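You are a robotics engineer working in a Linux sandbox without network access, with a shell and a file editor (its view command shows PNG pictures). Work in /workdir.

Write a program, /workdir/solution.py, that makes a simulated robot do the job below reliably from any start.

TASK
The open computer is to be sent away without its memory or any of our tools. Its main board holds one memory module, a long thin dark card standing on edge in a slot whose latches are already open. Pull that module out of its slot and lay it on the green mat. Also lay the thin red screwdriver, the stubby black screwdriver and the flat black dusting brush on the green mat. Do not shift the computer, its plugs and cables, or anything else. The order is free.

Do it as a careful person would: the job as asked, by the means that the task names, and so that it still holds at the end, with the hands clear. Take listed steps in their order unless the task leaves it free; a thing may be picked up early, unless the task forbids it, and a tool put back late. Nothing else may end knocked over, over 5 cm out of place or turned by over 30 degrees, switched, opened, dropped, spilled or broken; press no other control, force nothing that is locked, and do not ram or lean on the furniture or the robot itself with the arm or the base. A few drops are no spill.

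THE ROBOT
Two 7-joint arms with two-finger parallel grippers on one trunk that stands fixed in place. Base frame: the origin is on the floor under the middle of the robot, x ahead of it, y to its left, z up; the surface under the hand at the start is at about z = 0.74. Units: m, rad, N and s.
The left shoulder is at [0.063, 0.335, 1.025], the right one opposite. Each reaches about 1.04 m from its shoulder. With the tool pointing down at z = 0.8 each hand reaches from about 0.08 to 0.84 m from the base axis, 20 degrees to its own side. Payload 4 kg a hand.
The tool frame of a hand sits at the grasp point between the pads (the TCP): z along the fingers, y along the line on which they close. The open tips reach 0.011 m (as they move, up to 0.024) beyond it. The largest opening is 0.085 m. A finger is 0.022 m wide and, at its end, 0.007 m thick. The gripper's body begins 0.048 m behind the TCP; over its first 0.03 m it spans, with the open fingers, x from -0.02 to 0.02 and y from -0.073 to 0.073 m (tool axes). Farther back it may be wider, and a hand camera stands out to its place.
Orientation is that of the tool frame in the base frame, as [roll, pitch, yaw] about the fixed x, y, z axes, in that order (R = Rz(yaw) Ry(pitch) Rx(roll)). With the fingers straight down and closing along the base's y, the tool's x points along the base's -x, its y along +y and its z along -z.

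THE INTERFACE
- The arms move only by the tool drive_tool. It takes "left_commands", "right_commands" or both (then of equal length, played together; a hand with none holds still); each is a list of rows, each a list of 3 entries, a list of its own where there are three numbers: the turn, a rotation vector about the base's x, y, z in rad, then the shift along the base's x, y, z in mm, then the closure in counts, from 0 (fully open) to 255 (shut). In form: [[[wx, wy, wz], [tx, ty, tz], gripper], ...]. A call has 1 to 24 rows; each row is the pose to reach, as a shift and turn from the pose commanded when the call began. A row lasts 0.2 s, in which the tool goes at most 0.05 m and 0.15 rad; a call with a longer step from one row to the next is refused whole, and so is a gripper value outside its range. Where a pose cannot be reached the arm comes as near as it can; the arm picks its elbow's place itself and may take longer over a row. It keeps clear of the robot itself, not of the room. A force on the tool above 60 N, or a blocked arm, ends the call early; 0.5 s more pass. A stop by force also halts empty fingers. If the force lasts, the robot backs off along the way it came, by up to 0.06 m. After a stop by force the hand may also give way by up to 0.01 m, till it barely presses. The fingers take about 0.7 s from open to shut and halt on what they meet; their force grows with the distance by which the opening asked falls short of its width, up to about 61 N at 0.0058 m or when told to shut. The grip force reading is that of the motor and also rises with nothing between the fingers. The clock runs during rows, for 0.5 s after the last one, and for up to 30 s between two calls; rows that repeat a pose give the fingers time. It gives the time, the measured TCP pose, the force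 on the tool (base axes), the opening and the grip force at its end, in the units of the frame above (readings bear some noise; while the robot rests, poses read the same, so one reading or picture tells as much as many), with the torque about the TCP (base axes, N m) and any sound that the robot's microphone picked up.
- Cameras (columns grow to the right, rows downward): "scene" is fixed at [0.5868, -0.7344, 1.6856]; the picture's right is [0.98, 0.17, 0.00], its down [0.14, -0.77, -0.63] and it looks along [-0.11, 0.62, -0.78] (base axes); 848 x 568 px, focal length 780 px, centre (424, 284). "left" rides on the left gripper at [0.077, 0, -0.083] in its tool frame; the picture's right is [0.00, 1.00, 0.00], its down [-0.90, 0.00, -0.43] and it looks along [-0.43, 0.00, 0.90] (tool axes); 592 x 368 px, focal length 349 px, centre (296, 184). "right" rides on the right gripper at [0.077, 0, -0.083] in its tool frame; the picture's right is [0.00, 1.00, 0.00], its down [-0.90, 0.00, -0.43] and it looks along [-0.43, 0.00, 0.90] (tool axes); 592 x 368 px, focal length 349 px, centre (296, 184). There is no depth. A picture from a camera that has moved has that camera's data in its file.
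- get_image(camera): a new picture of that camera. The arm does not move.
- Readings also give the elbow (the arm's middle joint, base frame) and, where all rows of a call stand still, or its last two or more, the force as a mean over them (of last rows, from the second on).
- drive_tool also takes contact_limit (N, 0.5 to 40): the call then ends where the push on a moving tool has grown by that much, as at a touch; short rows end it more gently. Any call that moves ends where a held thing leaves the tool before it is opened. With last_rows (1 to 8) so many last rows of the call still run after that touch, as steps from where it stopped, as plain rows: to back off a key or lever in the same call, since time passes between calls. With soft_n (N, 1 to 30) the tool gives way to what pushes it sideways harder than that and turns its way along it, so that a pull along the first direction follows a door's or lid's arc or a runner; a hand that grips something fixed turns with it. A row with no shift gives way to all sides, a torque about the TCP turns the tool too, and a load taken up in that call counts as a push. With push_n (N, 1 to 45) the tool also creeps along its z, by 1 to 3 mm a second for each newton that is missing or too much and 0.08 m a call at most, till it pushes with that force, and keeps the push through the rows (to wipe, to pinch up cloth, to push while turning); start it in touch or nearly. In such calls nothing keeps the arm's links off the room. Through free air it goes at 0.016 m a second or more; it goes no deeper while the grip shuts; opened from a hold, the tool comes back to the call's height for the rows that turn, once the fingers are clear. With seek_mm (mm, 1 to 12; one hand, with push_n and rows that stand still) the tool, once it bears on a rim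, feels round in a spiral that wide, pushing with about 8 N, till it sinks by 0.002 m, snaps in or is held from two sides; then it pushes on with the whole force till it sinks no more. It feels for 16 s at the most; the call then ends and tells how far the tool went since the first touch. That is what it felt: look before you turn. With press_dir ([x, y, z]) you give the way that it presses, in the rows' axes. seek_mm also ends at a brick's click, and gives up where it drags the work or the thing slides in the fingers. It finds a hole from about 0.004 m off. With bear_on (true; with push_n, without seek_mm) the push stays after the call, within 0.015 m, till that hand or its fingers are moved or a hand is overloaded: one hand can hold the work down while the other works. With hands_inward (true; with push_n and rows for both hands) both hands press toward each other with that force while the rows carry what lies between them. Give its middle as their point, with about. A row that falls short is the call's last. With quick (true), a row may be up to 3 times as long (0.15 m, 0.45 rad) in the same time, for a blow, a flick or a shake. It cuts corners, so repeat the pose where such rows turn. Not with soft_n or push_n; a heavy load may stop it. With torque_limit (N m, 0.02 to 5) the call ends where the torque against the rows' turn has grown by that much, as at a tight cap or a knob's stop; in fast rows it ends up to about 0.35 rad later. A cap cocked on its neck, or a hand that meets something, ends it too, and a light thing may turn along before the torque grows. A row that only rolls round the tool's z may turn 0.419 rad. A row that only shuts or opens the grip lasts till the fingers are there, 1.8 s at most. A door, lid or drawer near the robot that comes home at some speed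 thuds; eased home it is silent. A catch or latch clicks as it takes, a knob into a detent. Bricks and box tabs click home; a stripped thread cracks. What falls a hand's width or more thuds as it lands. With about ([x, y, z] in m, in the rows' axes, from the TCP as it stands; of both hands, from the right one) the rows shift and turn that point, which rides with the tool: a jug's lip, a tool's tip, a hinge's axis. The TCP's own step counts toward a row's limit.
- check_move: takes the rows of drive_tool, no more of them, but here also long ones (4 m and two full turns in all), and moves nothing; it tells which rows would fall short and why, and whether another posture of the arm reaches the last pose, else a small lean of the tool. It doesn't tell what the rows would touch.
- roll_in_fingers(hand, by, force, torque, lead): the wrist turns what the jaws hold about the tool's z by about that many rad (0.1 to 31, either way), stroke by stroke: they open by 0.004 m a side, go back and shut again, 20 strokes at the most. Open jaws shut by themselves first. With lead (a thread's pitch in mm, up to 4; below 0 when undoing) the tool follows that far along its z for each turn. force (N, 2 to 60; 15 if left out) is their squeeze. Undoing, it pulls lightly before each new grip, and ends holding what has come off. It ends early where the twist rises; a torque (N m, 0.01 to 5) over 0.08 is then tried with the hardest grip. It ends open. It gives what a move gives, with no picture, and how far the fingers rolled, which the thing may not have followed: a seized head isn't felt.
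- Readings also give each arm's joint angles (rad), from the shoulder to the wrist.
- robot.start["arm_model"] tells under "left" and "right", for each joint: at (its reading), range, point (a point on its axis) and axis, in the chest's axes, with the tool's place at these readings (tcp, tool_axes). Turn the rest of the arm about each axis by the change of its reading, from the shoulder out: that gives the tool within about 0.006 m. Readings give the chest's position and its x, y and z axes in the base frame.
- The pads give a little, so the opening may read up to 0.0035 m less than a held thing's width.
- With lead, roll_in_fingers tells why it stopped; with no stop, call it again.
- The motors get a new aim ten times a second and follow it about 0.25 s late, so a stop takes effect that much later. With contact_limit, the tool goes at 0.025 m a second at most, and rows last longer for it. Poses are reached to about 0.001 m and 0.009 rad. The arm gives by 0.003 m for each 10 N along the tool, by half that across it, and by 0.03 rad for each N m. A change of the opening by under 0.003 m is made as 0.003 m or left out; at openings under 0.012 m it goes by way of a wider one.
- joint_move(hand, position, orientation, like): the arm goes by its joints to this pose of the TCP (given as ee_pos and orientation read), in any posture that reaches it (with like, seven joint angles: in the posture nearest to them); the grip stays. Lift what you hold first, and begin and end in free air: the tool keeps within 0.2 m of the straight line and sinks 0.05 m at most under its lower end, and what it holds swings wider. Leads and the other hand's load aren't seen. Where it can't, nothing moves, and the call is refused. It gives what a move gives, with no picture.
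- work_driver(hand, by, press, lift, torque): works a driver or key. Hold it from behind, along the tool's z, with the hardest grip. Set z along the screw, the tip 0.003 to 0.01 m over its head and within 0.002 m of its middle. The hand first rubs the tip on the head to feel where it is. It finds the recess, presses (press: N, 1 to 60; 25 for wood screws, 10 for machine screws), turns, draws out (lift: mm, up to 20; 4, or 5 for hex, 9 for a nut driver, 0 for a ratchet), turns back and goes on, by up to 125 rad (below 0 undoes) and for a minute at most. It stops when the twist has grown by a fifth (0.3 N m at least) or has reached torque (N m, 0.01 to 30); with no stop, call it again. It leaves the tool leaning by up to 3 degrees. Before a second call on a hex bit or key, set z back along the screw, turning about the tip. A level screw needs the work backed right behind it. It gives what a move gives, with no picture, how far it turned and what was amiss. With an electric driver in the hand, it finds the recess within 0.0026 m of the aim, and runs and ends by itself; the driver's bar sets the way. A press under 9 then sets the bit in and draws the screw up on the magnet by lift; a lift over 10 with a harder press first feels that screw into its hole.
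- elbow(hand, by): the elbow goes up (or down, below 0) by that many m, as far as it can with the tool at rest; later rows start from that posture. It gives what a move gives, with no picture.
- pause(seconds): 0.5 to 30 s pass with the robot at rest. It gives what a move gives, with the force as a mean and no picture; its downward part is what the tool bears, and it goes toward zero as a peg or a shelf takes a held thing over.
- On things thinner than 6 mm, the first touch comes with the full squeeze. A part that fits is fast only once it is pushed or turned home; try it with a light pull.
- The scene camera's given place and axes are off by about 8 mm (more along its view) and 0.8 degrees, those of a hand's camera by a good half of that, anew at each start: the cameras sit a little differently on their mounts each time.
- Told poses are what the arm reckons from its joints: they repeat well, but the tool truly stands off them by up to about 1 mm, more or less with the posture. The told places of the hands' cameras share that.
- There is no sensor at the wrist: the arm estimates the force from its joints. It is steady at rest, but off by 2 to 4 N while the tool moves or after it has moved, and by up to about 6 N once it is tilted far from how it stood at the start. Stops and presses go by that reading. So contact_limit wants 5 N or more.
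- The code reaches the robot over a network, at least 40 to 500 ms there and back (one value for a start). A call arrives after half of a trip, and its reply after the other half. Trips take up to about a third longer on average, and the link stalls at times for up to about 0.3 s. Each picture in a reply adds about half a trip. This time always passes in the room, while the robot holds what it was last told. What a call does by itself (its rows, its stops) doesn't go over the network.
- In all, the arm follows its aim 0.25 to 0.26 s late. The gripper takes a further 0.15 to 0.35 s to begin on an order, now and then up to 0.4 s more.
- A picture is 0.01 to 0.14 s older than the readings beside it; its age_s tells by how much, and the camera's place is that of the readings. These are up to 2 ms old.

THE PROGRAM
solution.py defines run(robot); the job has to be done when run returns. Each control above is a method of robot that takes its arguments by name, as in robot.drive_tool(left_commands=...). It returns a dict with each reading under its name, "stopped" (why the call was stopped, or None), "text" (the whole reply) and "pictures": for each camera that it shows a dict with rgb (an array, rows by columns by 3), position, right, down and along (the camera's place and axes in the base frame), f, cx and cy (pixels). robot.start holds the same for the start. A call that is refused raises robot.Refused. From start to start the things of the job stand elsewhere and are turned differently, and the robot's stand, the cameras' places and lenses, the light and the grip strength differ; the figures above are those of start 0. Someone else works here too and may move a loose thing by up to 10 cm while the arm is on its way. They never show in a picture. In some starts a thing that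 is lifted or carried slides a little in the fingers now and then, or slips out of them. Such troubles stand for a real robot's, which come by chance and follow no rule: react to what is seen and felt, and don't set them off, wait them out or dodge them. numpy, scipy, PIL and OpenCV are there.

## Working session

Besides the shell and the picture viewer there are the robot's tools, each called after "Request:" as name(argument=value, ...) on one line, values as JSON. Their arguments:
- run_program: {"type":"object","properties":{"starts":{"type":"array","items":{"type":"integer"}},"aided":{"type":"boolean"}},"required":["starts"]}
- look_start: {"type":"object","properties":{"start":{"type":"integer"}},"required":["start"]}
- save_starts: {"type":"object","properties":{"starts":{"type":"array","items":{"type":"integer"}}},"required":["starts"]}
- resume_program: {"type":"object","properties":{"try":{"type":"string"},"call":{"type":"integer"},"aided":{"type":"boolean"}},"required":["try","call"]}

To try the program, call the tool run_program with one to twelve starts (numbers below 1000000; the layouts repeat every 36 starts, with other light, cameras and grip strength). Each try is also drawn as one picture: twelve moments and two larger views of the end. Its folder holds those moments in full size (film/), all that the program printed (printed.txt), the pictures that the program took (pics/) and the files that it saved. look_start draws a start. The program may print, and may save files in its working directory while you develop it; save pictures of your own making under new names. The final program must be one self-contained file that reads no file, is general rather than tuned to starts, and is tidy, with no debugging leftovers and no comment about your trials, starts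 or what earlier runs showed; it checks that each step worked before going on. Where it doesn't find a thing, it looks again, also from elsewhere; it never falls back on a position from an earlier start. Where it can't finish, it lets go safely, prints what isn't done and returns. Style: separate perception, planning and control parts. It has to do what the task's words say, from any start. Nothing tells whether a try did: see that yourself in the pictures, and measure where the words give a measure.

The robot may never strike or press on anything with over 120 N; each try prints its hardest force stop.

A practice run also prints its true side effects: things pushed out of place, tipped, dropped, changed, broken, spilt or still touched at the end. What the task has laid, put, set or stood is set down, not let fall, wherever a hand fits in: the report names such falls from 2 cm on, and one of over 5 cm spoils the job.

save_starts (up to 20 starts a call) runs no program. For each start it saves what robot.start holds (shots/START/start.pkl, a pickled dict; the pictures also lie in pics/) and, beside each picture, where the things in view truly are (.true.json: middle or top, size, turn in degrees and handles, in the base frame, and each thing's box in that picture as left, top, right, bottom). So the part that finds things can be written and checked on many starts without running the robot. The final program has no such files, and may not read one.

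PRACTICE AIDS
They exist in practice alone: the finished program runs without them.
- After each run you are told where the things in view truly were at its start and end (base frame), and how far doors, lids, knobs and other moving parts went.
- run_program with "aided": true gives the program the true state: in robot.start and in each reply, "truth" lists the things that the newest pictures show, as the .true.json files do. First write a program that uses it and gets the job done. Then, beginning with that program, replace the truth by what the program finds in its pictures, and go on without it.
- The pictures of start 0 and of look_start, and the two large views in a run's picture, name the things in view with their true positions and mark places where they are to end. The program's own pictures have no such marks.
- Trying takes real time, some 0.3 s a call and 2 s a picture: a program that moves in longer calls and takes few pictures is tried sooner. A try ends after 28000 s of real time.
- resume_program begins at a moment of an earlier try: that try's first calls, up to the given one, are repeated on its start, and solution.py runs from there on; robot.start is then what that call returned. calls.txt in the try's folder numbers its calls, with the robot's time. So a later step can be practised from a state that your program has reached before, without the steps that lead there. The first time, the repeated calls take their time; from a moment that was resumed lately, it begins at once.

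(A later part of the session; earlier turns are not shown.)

View /tmp/c.png

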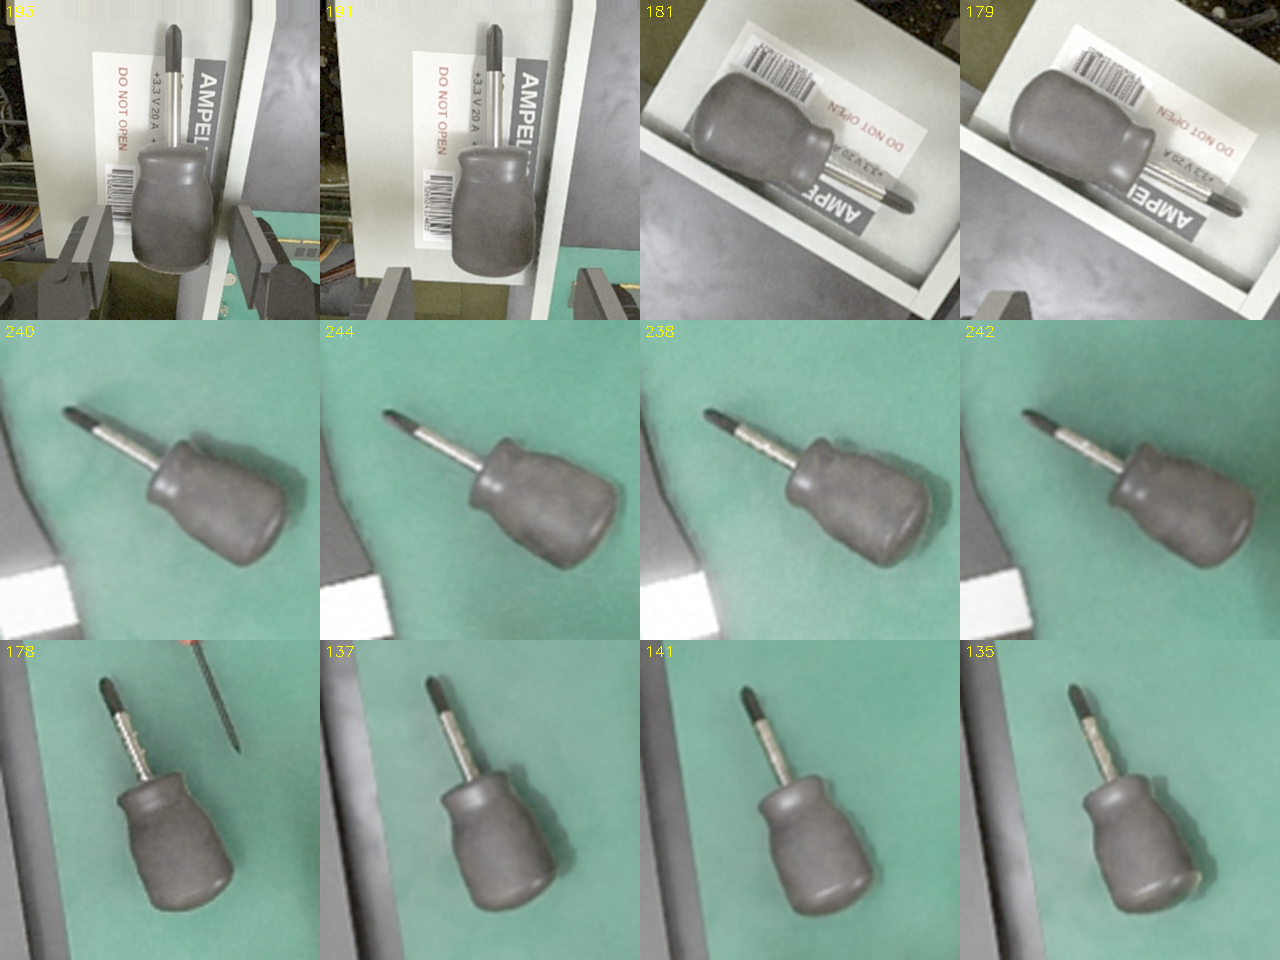

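Request:
run_program(starts=[30,31,32,33,34,35], aided=false)

```text
start 30: the program ran to its end; ended at 499 s after 212 calls; force stops 0; side effects: none; picture: runs/027_start30/film.png
truly, at the start (base frame, m): four gigabyte memory module middle [0.411, -0.164, 0.773], turned 0.0 degrees; green antistatic mat top [0.61, 0.27, 0.742], turned 0.0 degrees; small red screwdriver middle [0.345, -0.158, 0.807], turned 0.0 degrees; dusting brush middle [0.586, -0.09, 0.907], turned -71.0 degrees; stubby screwdriver middle [0.37, -0.032, 0.911], turned -108.0 degrees; yellow disk power wires middle [0.457, -0.258, 0.821]; yellow and orange power wires middle [0.445, -0.142, 0.81]; yellow and red power wires middle [0.444, -0.149, 0.808]; grey and black power wires middle [0.444, -0.156, 0.807]; yellow and black power wires middle [0.445, -0.145, 0.808]; red power wires middle [0.444, -0.163, 0.806]; black and brown power wires middle [0.444, -0.152, 0.806]; red disk power wires middle [0.46, -0.258, 0.816]; red and black power wires middle [0.445, -0.17, 0.804]; purple and black power wires middle [0.444, -0.159, 0.805]; red and black power wires middle [0.445, -0.176, 0.803]
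truly, at the end (base frame, m): four gigabyte memory module middle [0.655, 0.197, 0.744], turned 173.0 degrees; green antistatic mat top [0.61, 0.27, 0.742], turned 0.0 degrees; small red screwdriver middle [0.579, 0.362, 0.747], turned 75.0 degrees; dusting brush middle [0.537, 0.236, 0.746], turned 90.0 degrees; stubby screwdriver middle [0.714, 0.331, 0.758], turned -74.0 degrees; wrist strap clip middle [0.232, -0.285, 0.86], turned -179.0 degrees; coiled wrist strap cord middle [0.284, -0.381, 0.756]; buckle and stud of the wrist strap middle [0.378, -0.396, 0.751], turned 0.0 degrees; antistatic wrist band middle [0.415, -0.396, 0.751], its own corners [[0.385, -0.399, 0.741], [0.385, -0.393, 0.741], [0.385, -0.393, 0.761], [0.385, -0.399, 0.761]], 20% lying open; wrapped sata cable middle [0.454, -0.274, 0.816]; yellow disk power wires middle [0.457, -0.258, 0.821]; red disk power wires middle [0.46, -0.258, 0.816]; old coin cell middle [0.35, -0.286, 0.759], turned 0.0 degrees; fitted hard disk middle [0.55, -0.299, 0.818], turned 179.0 degrees
truly, parts that move: monitor power button slides from 0 (shut) to 2 (open) mm: -0 at the start, -0 to -0 on the way, -0 at the end; computer power button slides from 0 (shut) to 2 (open) mm: -0 at the start, -0 to -0 on the way, -0 at the end; power supply fan turns from 0 (shut) to 360 (open) degrees: -0 at the start, -0 to -0 on the way, -0 at the end; upper latch of the inner memory slot turns from 0 (shut) to 28 (open) degrees: 28 at the start, 28 to 28 on the way, 28 at the end; upper latch of the outer memory slot turns from 0 (shut) to 28 (open) degrees: 28 at the start, 28 to 28 on the way, 28 at the end; lower front twist pin of the cooler turns from 0 (shut) to 90 (open) degrees: 0 at the start, 0 to 0 on the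 way, 0 at the end; lower rear twist pin of the cooler turns from 0 (shut) to 90 (open) degrees: 0 at the start, 0 to 0 on the way, 0 at the end; cooler fan turns from 0 (shut) to 360 (open) degrees: -0 at the start, -0.9 to -0 on the way, -0.9 at the end
The dusting brush lies on the mat.
The stubby black screwdriver lies on the mat.
The thin red screwdriver lies on the mat.
The memory module lies on the mat.

start 31: the program ran to its end; ended at 643 s after 247 calls; force stops 0; side effects: none; picture: runs/027_start31/film.png
truly, at the start (base frame, m): four gigabyte memory module middle [0.411, -0.264, 0.773], turned 0.0 degrees; green antistatic mat top [0.61, 0.17, 0.742], turned 0.0 degrees; small red screwdriver middle [0.345, -0.258, 0.807], turned 0.0 degrees; dusting brush middle [0.578, -0.172, 0.907], turned -79.0 degrees; stubby screwdriver middle [0.33, -0.12, 0.911], turned 0.0 degrees; data plug at the disk middle [0.471, -0.409, 0.826], turned -176.0 degrees; yellow disk power wires middle [0.457, -0.358, 0.821]; wrapped sata cable middle [0.454, -0.374, 0.816]; red disk power wires middle [0.46, -0.358, 0.816]; disk power plug middle [0.47, -0.408, 0.803], turned 179.0 degrees; fitted hard disk middle [0.55, -0.399, 0.818], turned 179.0 degrees; red and black power wires middle [0.445, -0.276, 0.803]; orange power wires middle [0.445, -0.279, 0.801]; red and black power wires middle [0.445, -0.27, 0.804]; orange and blue power wires middle [0.445, -0.272, 0.802]; red power wires middle [0.444, -0.263, 0.806]
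truly, at the end (base frame, m): four gigabyte memory module middle [0.7, 0.211, 0.744], turned -146.0 degrees; green antistatic mat top [0.61, 0.17, 0.742], turned 0.0 degrees; small red screwdriver middle [0.62, 0.233, 0.747], turned 120.0 degrees; dusting brush middle [0.616, 0.099, 0.746], turned -180.0 degrees; stubby screwdriver middle [0.568, 0.254, 0.758], turned 32.0 degrees; wrist strap clip middle [0.232, -0.385, 0.86], turned -179.0 degrees; data plug at the disk middle [0.471, -0.409, 0.826], turned -176.0 degrees; wrapped sata cable middle [0.454, -0.374, 0.816]; coiled wrist strap cord middle [0.284, -0.481, 0.756]; yellow disk power wires middle [0.457, -0.358, 0.821]; buckle and stud of the wrist strap middle [0.378, -0.496, 0.751], turned 0.0 degrees; red disk power wires middle [0.46, -0.358, 0.816]; antistatic wrist band middle [0.415, -0.496, 0.751], its own corners [[0.385, -0.499, 0.741], [0.385, -0.493, 0.741], [0.385, -0.493, 0.761], [0.385, -0.499, 0.761]], 20% lying open; old coin cell middle [0.35, -0.386, 0.759], turned 0.0 degrees; fitted hard disk middle [0.55, -0.399, 0.818], turned 179.0 degrees; lower rear twist pin of the cooler middle [0.308, -0.312, 0.785], turned to 0.0 degrees (shut 0.0, open 90.0)
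truly, parts that move: lower rear twist pin of the cooler turns from 0 (shut) to 90 (open) degrees: 0 at the start, 0 to 0 on the way, 0 at the end; monitor power button slides from 0 (shut) to 2 (open) mm: -0 at the start, -0 to -0 on the way, -0 at the end; power supply fan turns from 0 (shut) to 360 (open) degrees: -0 at the start, -0 to -0 on the way, 0 at the end; cooler fan turns from 0 (shut) to 360 (open) degrees: -0 at the start, -0.6 to -0 on the way, -0.1 at the end; computer power button slides from 0 (shut) to 2 (open) mm: -0 at the start, -0 to -0 on the way, -0 at the end; upper latch of the outer memory slot turns from 0 (shut) to 28 (open) degrees: 28 at the start, 28 to 28 on the way, 28 at the end; upper latch of the inner memory slot turns from 0 (shut) to 28 (open) degrees: 28 at the start, 28 to 28 on the way, 28 at the end; upper front twist pin of the cooler turns from 0 (shut) to 90 (open) degrees: -0 at the start, -0 to -0 on the way, -0 at the end
The dusting brush lies on the mat.
The stubby black screwdriver lies on the mat.
The thin red screwdriver lies on the mat.
The memory module lies on the mat.

start 32: the program ran to its end; ended at 464 s after 193 calls; force stops 0; side effects: none; picture: runs/027_start32/film.png
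truly, at the start (base frame, m): four gigabyte memory module middle [0.511, -0.214, 0.773], turned 0.0 degrees; green antistatic mat top [0.71, 0.22, 0.742], turned 0.0 degrees; small red screwdriver middle [0.445, -0.208, 0.807], turned 0.0 degrees; dusting brush middle [0.675, -0.288, 0.907], turned -94.0 degrees; stubby screwdriver middle [0.43, -0.07, 0.911], turned 0.0 degrees; wrist strap clip middle [0.332, -0.335, 0.86], turned -180.0 degrees; power supply fan middle [0.425, -0.102, 0.822], turned to -0.0 degrees (shut 0.0, open 360.0); cooler fan middle [0.445, -0.225, 0.794], turned to -0.0 degrees (shut 0.0, open 360.0); lower rear twist pin of the cooler middle [0.408, -0.262, 0.785], turned to 0.0 degrees (shut 0.0, open 90.0); upper rear twist pin of the cooler middle [0.408, -0.188, 0.785], turned to 0.0 degrees (shut 0.0, open 90.0); fan lead middle [0.486, -0.208, 0.793]; lower front twist pin of the cooler middle [0.482, -0.262, 0.785], turned to 0.0 degrees (shut 0.0, open 90.0); yellow disk power wires middle [0.557, -0.308, 0.821]; processor cooler middle [0.445, -0.225, 0.78], turned 0.0 degrees; yellow and orange power wires middle [0.545, -0.192, 0.81]; yellow and red power wires middle [0.544, -0.199, 0.808]
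truly, at the end (base frame, m): four gigabyte memory module middle [0.714, 0.214, 0.744], turned -164.0 degrees; green antistatic mat top [0.71, 0.22, 0.742], turned 0.0 degrees; small red screwdriver middle [0.739, 0.29, 0.747], turned 105.0 degrees; dusting brush middle [0.705, 0.132, 0.746], turned -180.0 degrees; stubby screwdriver middle [0.682, 0.313, 0.758], turned 14.0 degrees; wrist strap clip middle [0.332, -0.335, 0.86], turned -179.0 degrees; coiled wrist strap cord middle [0.384, -0.431, 0.756]; buckle and stud of the wrist strap middle [0.478, -0.446, 0.751], turned 0.0 degrees; antistatic wrist band middle [0.515, -0.446, 0.751], its own corners [[0.485, -0.449, 0.741], [0.485, -0.443, 0.741], [0.485, -0.443, 0.761], [0.485, -0.449, 0.761]], 20% lying open; wrapped sata cable middle [0.554, -0.324, 0.816]; yellow disk power wires middle [0.557, -0.308, 0.821]; lower rear twist pin of the cooler middle [0.408, -0.262, 0.785], turned to 0.0 degrees (shut 0.0, open 90.0)
truly, parts that move: power supply fan turns from 0 (shut) to 360 (open) degrees: -0 at the start, -0 to -0 on the way, -0 at the end; cooler fan turns from 0 (shut) to 360 (open) degrees: -0 at the start, -0 to 2.2 on the way, 2.2 at the end; lower rear twist pin of the cooler turns from 0 (shut) to 90 (open) degrees: 0 at the start, 0 to 0 on the way, 0 at the end; upper rear twist pin of the cooler turns from 0 (shut) to 90 (open) degrees: 0 at the start, 0 to 0 on the way, 0 at the end; lower front twist pin of the cooler turns from 0 (shut) to 90 (open) degrees: 0 at the start, 0 to 0 on the way, 0 at the end; monitor power button slides from 0 (shut) to 2 (open) mm: -0 at the start, -0 to -0 on the way, -0 at the end; power supply rocker switch turns from -11 (shut) to 11 (open) degrees: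 -11 at the start, -11 to -11 on the way, -11 at the end; upper latch of the inner memory slot turns from 0 (shut) to 28 (open) degrees: 28 at the start, 28 to 28 on the way, 28 at the end
The dusting brush lies on the mat.
The stubby black screwdriver lies on the mat.
The thin red screwdriver lies on the mat.
The memory module lies on the mat.

start 33: the program ran to its end; ended at 541 s after 239 calls; force stops 0; side effects: none; picture: runs/027_start33/film.png
truly, at the start (base frame, m): four gigabyte memory module middle [0.511, -0.214, 0.773], turned 0.0 degrees; green antistatic mat top [0.71, 0.22, 0.742], turned 0.0 degrees; small red screwdriver middle [0.445, -0.208, 0.807], turned 0.0 degrees; dusting brush middle [0.677, -0.1, 0.907], turned 95.0 degrees; stubby screwdriver middle [0.408, -0.081, 0.911], turned -86.0 degrees; power supply fan middle [0.425, -0.102, 0.822], turned to -0.0 degrees (shut 0.0, open 360.0); power supply rocker switch middle [0.347, -0.074, 0.806], turned to -11.0 degrees (shut -11.0, open 11.0); wrist strap clip middle [0.332, -0.335, 0.86], turned -180.0 degrees; processor power lead middle [0.456, -0.137, 0.784]; eight gigabyte memory module middle [0.6, 0.1, 0.744], turned 2.0 degrees; upper latch of the inner memory slot middle [0.501, -0.136, 0.768], turned to 28.0 degrees (shut 0.0, open 28.0); upper latch of the outer memory slot middle [0.511, -0.136, 0.768], turned to 28.0 degrees (shut 0.0, open 28.0); fan plug middle [0.484, -0.146, 0.766], turned 0.0 degrees; yellow and orange power wires middle [0.545, -0.192, 0.81]; yellow and black power wires middle [0.545, -0.195, 0.808]; processor power plug middle [0.412, -0.159, 0.767], turned 0.0 degrees
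truly, at the end (base frame, m): four gigabyte memory module middle [0.753, 0.267, 0.744], turned 66.0 degrees; green antistatic mat top [0.71, 0.22, 0.742], turned 0.0 degrees; small red screwdriver middle [0.731, 0.315, 0.747], turned 75.0 degrees; dusting brush middle [0.704, 0.156, 0.746], turned 15.0 degrees; stubby screwdriver middle [0.643, 0.272, 0.758], turned -105.0 degrees; wrist strap clip middle [0.332, -0.335, 0.86], turned -179.0 degrees; coiled wrist strap cord middle [0.384, -0.431, 0.756]; buckle and stud of the wrist strap middle [0.478, -0.446, 0.751], turned 0.0 degrees; antistatic wrist band middle [0.515, -0.446, 0.751], its own corners [[0.485, -0.449, 0.741], [0.485, -0.443, 0.741], [0.485, -0.443, 0.761], [0.485, -0.449, 0.761]], 20% lying open; wrapped sata cable middle [0.554, -0.324, 0.816]; yellow disk power wires middle [0.557, -0.308, 0.821]; lower rear twist pin of the cooler middle [0.408, -0.262, 0.785], turned to 0.0 degrees (shut 0.0, open 90.0); red disk power wires middle [0.56, -0.308, 0.816]
truly, parts that move: power supply fan turns from 0 (shut) to 360 (open) degrees: -0 at the start, -0 to -0 on the way, -0 at the end; power supply rocker switch turns from -11 (shut) to 11 (open) degrees: -11 at the start, -11 to -11 on the way, -11 at the end; upper latch of the inner memory slot turns from 0 (shut) to 28 (open) degrees: 28 at the start, 28 to 28 on the way, 28 at the end; upper latch of the outer memory slot turns from 0 (shut) to 28 (open) degrees: 28 at the start, 28 to 28 on the way, 28 at the end; upper rear twist pin of the cooler turns from 0 (shut) to 90 (open) degrees: 0 at the start, 0 to 0 on the way, 0 at the end; cooler fan turns from 0 (shut) to 360 (open) degrees: -0 at the start, -1.4 to -0 on the way, -1.4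 at the end; lower rear twist pin of the cooler turns from 0 (shut) to 90 (open) degrees: 0 at the start, 0 to 0 on the way, 0 at the end; upper front twist pin of the cooler turns from 0 (shut) to 90 (open) degrees: -0 at the start, -0 to -0 on the way, -0 at the end
dusting brush: it has slipped out of the fingers
The dusting brush lies on the mat.
The stubby black screwdriver lies on the mat.
The thin red screwdriver lies on the mat.
The memory module lies on the mat.

start 34: the program ran to its end; ended at 508 s after 193 calls; force stops 0; side effects: none; picture: runs/027_start34/film.png
truly, at the start (base frame, m): four gigabyte memory module middle [0.461, -0.164, 0.773], turned 0.0 degrees; green antistatic mat top [0.66, 0.27, 0.742], turned 0.0 degrees; small red screwdriver middle [0.395, -0.158, 0.807], turned 0.0 degrees; dusting brush middle [0.609, -0.172, 0.907], turned -92.0 degrees; stubby screwdriver middle [0.403, -0.045, 0.911], turned -160.0 degrees; wrist strap clip middle [0.282, -0.285, 0.86], turned -180.0 degrees; power supply fan middle [0.375, -0.052, 0.822], turned to -0.0 degrees (shut 0.0, open 360.0); yellow disk power wires middle [0.507, -0.258, 0.821]; wrapped sata cable middle [0.504, -0.274, 0.816]; power supply rocker switch middle [0.297, -0.024, 0.806], turned to -11.0 degrees (shut -11.0, open 11.0); data plug at the disk middle [0.521, -0.309, 0.826], turned -176.0 degrees; red disk power wires middle [0.51, -0.258, 0.816]; cooler fan middle [0.395, -0.175, 0.794], turned to -0.0 degrees (shut 0.0, open 360.0); lower rear twist pin of the cooler middle [0.358, -0.212, 0.785], turned to 0.0 degrees (shut 0.0, open 90.0); eight gigabyte memory module middle [0.55, 0.15, 0.744], turned 2.0 degrees; lower front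 twist pin of the cooler middle [0.432, -0.212, 0.785], turned to 0.0 degrees (shut 0.0, open 90.0)
truly, at the end (base frame, m): four gigabyte memory module middle [0.761, 0.275, 0.744], turned 29.0 degrees; green antistatic mat top [0.66, 0.27, 0.742], turned 0.0 degrees; small red screwdriver middle [0.682, 0.35, 0.747], turned 105.0 degrees; dusting brush middle [0.657, 0.197, 0.746], turned -179.0 degrees; stubby screwdriver middle [0.591, 0.33, 0.758], turned -106.0 degrees; wrist strap clip middle [0.282, -0.285, 0.86], turned -179.0 degrees; coiled wrist strap cord middle [0.334, -0.381, 0.756]; buckle and stud of the wrist strap middle [0.428, -0.396, 0.751], turned 0.0 degrees; antistatic wrist band middle [0.465, -0.396, 0.751], its own corners [[0.435, -0.399, 0.741], [0.435, -0.393, 0.741], [0.435, -0.393, 0.761], [0.435, -0.399, 0.761]], 20% lying open; data plug at the disk middle [0.521, -0.309, 0.826], turned -176.0 degrees; disk power plug middle [0.52, -0.307, 0.803], turned 179.0 degrees; wrapped sata cable middle [0.504, -0.274, 0.816]
truly, parts that move: power supply fan turns from 0 (shut) to 360 (open) degrees: -0 at the start, -0 to -0 on the way, 0 at the end; power supply rocker switch turns from -11 (shut) to 11 (open) degrees: -11 at the start, -11 to -11 on the way, -11 at the end; cooler fan turns from 0 (shut) to 360 (open) degrees: -0 at the start, -2.1 to -0 on the way, -2.1 at the end; lower rear twist pin of the cooler turns from 0 (shut) to 90 (open) degrees: 0 at the start, 0 to 0 on the way, 0 at the end; lower front twist pin of the cooler turns from 0 (shut) to 90 (open) degrees: 0 at the start, 0 to 0 on the way, 0 at the end; monitor power button slides from 0 (shut) to 2 (open) mm: -0 at the start, -0 to -0 on the way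, -0 at the end; upper rear twist pin of the cooler turns from 0 (shut) to 90 (open) degrees: 0 at the start, 0 to 0 on the way, 0 at the end; upper latch of the inner memory slot turns from 0 (shut) to 28 (open) degrees: 28 at the start, 28 to 28 on the way, 28 at the end
The dusting brush lies on the mat.
The stubby black screwdriver lies on the mat.
The thin red screwdriver lies on the mat.
The memory module lies on the mat.

start 35: the program ran to its end; ended at 588 s after 264 calls; force stops 0; side effects: none; picture: runs/027_start35/film.png
truly, at the start (base frame, m): four gigabyte memory module middle [0.511, -0.213, 0.773], turned 0.0 degrees; green antistatic mat top [0.71, 0.22, 0.742], turned 0.0 degrees; small red screwdriver middle [0.445, -0.208, 0.807], turned 0.0 degrees; dusting brush middle [0.681, -0.17, 0.909], turned -57.0 degrees; stubby screwdriver middle [0.433, -0.1, 0.911], turned 179.0 degrees; wrist strap clip middle [0.332, -0.335, 0.86], turned -180.0 degrees; power supply fan middle [0.425, -0.102, 0.822], turned to -0.0 degrees (shut 0.0, open 360.0); power supply rocker switch middle [0.347, -0.074, 0.806], turned to -11.0 degrees (shut -11.0, open 11.0); eight gigabyte memory module middle [0.6, 0.1, 0.744], turned 2.0 degrees; cooler fan middle [0.445, -0.225, 0.794], turned to -0.0 degrees (shut 0.0, open 360.0); lower rear twist pin of the cooler middle [0.408, -0.262, 0.785], turned to 0.0 degrees (shut 0.0, open 90.0); processor power lead middle [0.456, -0.137, 0.784]; upper rear twist pin of the cooler middle [0.408, -0.188, 0.785], turned to 0.0 degrees (shut 0.0, open 90.0); fan lead middle [0.486, -0.208, 0.793]; yellow disk power wires middle [0.557, -0.308, 0.821]; yellow and orange power wires middle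 [0.545, -0.192, 0.81]
truly, at the end (base frame, m): four gigabyte memory module middle [0.752, 0.135, 0.744], turned 144.0 degrees; green antistatic mat top [0.71, 0.22, 0.742], turned 0.0 degrees; small red screwdriver middle [0.749, 0.303, 0.747], turned 60.0 degrees; dusting brush middle [0.64, 0.179, 0.746], turned 90.0 degrees; stubby screwdriver middle [0.673, 0.283, 0.758], turned -75.0 degrees; wrist strap clip middle [0.332, -0.335, 0.86], turned -179.0 degrees; coiled wrist strap cord middle [0.384, -0.431, 0.756]; buckle and stud of the wrist strap middle [0.478, -0.446, 0.751], turned 0.0 degrees; antistatic wrist band middle [0.515, -0.446, 0.751], its own corners [[0.485, -0.449, 0.741], [0.485, -0.443, 0.741], [0.485, -0.443, 0.761], [0.485, -0.449, 0.761]], 20% lying open; old coin cell middle [0.45, -0.336, 0.759], turned 0.0 degrees; wrapped sata cable middle [0.554, -0.324, 0.816]; yellow disk power wires middle [0.557, -0.308, 0.821]; lower rear twist pin of the cooler middle [0.408, -0.262, 0.785], turned to 0.0 degrees (shut 0.0, open 90.0)
truly, parts that move: power supply fan turns from 0 (shut) to 360 (open) degrees: -0 at the start, -0 to -0 on the way, 0 at the end; power supply rocker switch turns from -11 (shut) to 11 (open) degrees: -11 at the start, -11 to -11 on the way, -11 at the end; cooler fan turns from 0 (shut) to 360 (open) degrees: -0 at the start, -0 to 0.7 on the way, 0.6 at the end; lower rear twist pin of the cooler turns from 0 (shut) to 90 (open) degrees: 0 at the start, 0 to 0 on the way, 0 at the end; upper rear twist pin of the cooler turns from 0 (shut) to 90 (open) degrees: 0 at the start, 0 to 0 on the way, 0 at the end; lower front twist pin of the cooler turns from 0 (shut) to 90 (open) degrees: 0 at the start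, 0 to 0 on the way, 0 at the end; monitor power button slides from 0 (shut) to 2 (open) mm: -0 at the start, -0 to -0 on the way, -0 at the end; computer power button slides from 0 (shut) to 2 (open) mm: -0 at the start, -0 to -0 on the way, -0 at the end
dusting brush: stopped in row 5 (right hand): the held thing left the tool; the commanded pose is now the measured one
stubby black screwdriver: it is no longer seen where it was
The dusting brush lies on the mat.
The stubby black screwdriver lies on the mat.
The thin red screwdriver lies on the mat.
The memory module lies on the mat.
```

```bash
cd /workdir && cat > /tmp/mont.py <<'E'
import glob,json,numpy as np,cv2
mats={20:(.66,.17),21:(.61,.17),22:(.66,.17),23:(.61,.17),24:(.66,.17),25:(.71,.22),26:(.71,.17),27:(.66,.27),28:(.66,.27),29:(.71,.17),30:(.61,.27),31:(.61,.17),32:(.71,.22),33:(.71,.22),34:(.66,.27),35:(.71,.22)}
ims=[]
for s,(mx,my) in mats.items():
    d=glob.glob(f'runs/02[67]_start{s}')[0]
    j=sorted(glob.glob(d+'/pics/*.json'))[-1]; c=json.load(open(j)); im=cv2.imread(j.replace('.json','.png'))
    A=np.array([c['right'],c['down'],c['along']])
    u,v=np.meshgrid(np.linspace(-.21,.21,340),np.linspace(.19,-.19,308))
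    q=(np.stack([mx+u,my+v,0*u+.745],-1)-c['position'])@A.T
    o=cv2.remap(im,(c['f']*q[...,0]/q[...,2]+c['cx']).astype('f4'),(c['f']*q[...,1]/q[...,2]+c['cy']).astype('f4'),cv2.INTER_LINEAR)
    o=(255*(o/255.)**0.75).astype(np.uint8); cv2.putText(o,str(s),(4,20),0,0.7,(0,255,255),2); ims.append(o)
cv2.imwrite('/tmp/final16.png',np.vstack([np.hstack(ims[i:i+4]) for i in range(0,16,4)]))
E
python /tmp/mont.py; md5sum solution.py runs/02[67]_*/solution.py | cut -c1-32 | uniq -c; grep -n "open(\|pickle\|truth\|np.load\|imread\|imwrite" solution.py; grep -n "#" solution.py | grep -v "# ====" | cut -c1-150
```

```text
     17 9f8de760ecbaeea2d8c54771e7e576fd
20:# Geometry of the robot and of the things
25:LOW_Z, WIRES_Z, TOP_Z = 0.79, 0.85, 0.945  # the most that things lying about, loose wires and the computer rise to
142:RED = Shape("thin red screwdriver",  # its handle looks alike from both ends, so either end may bear the shaft
154:               + [Patch(chip - 5.2, chip + 5.2, 0.6 * (chip < 0), (-0.59, 0.23))  # a white label may cover four chips
159:# Perception: cameras and stereo
327:# Perception: the bench and the mat
464:# Perception: finding the things
526:        grain = np.average(doubled.real, weights=1.001 - np.abs(darkness))  # taken out, or any stripes would fit
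732:# Planning
737:Style = namedtuple("Style", "slack depth cost")  # how much wider the fingers open, and how far they go over the thing
999:# Control: one arm
1124:# Control: picking up and laying down
1182:# Control: the job
1191:    # Faint sightings and tight spots wait for a later round, when the other things are out of the way.
1305:            if not changed_hands:  # else the new hand has its own look first
```

View /tmp/final16.png

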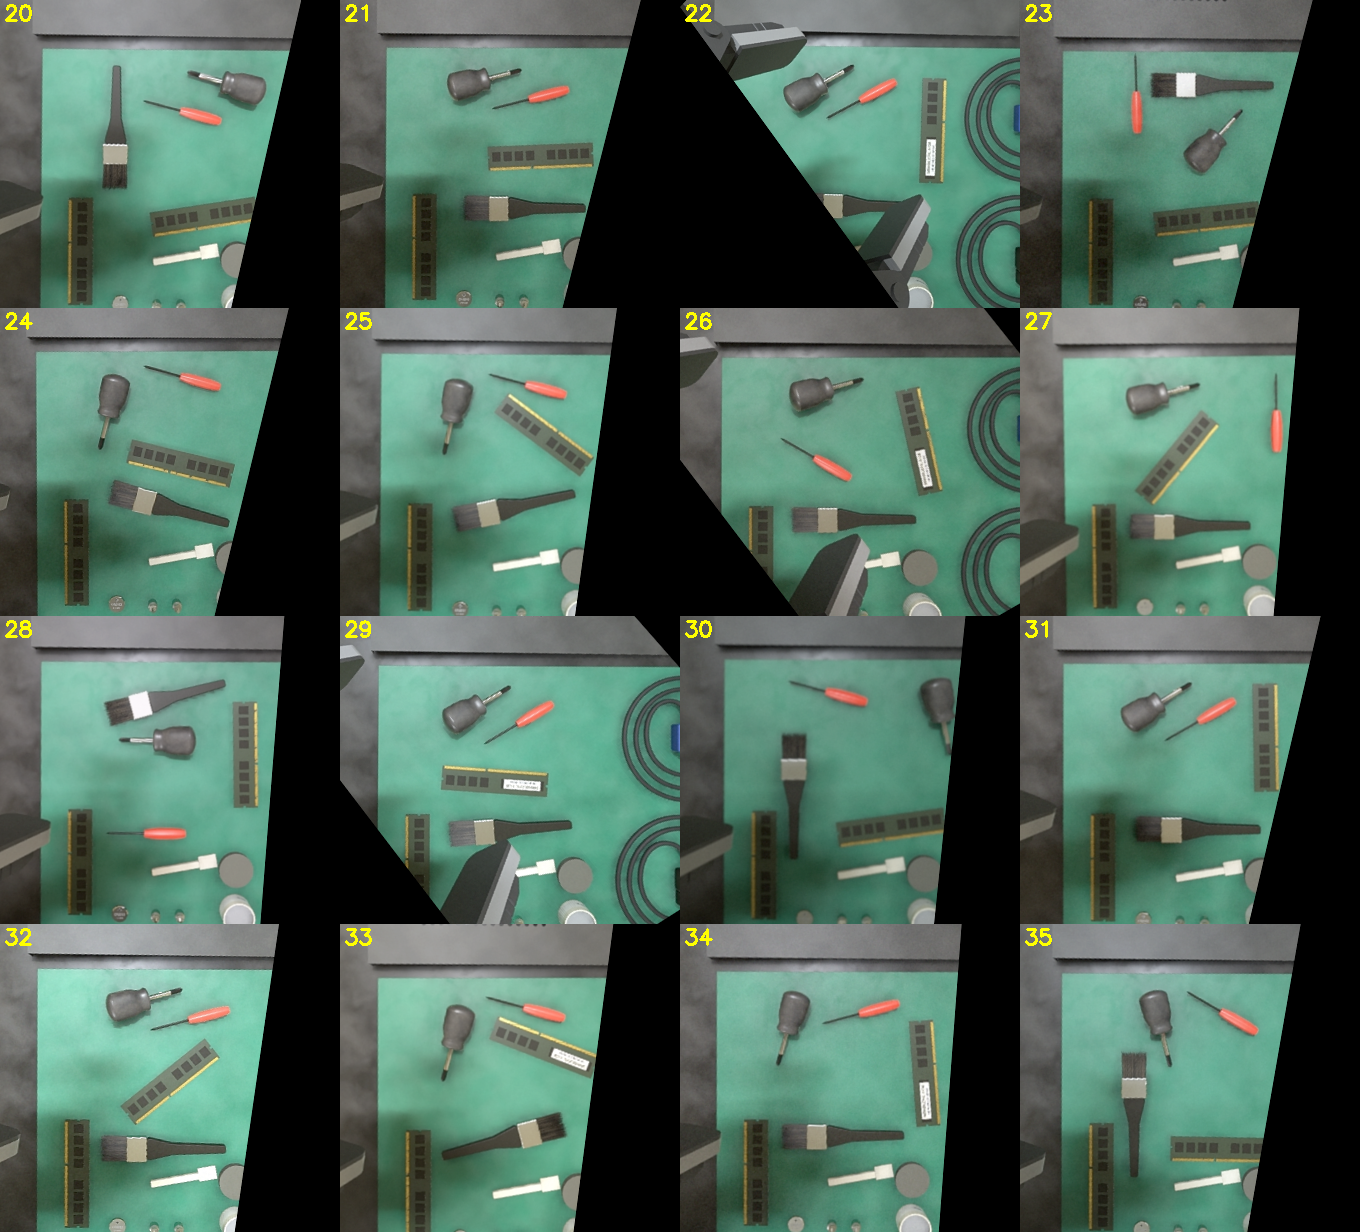

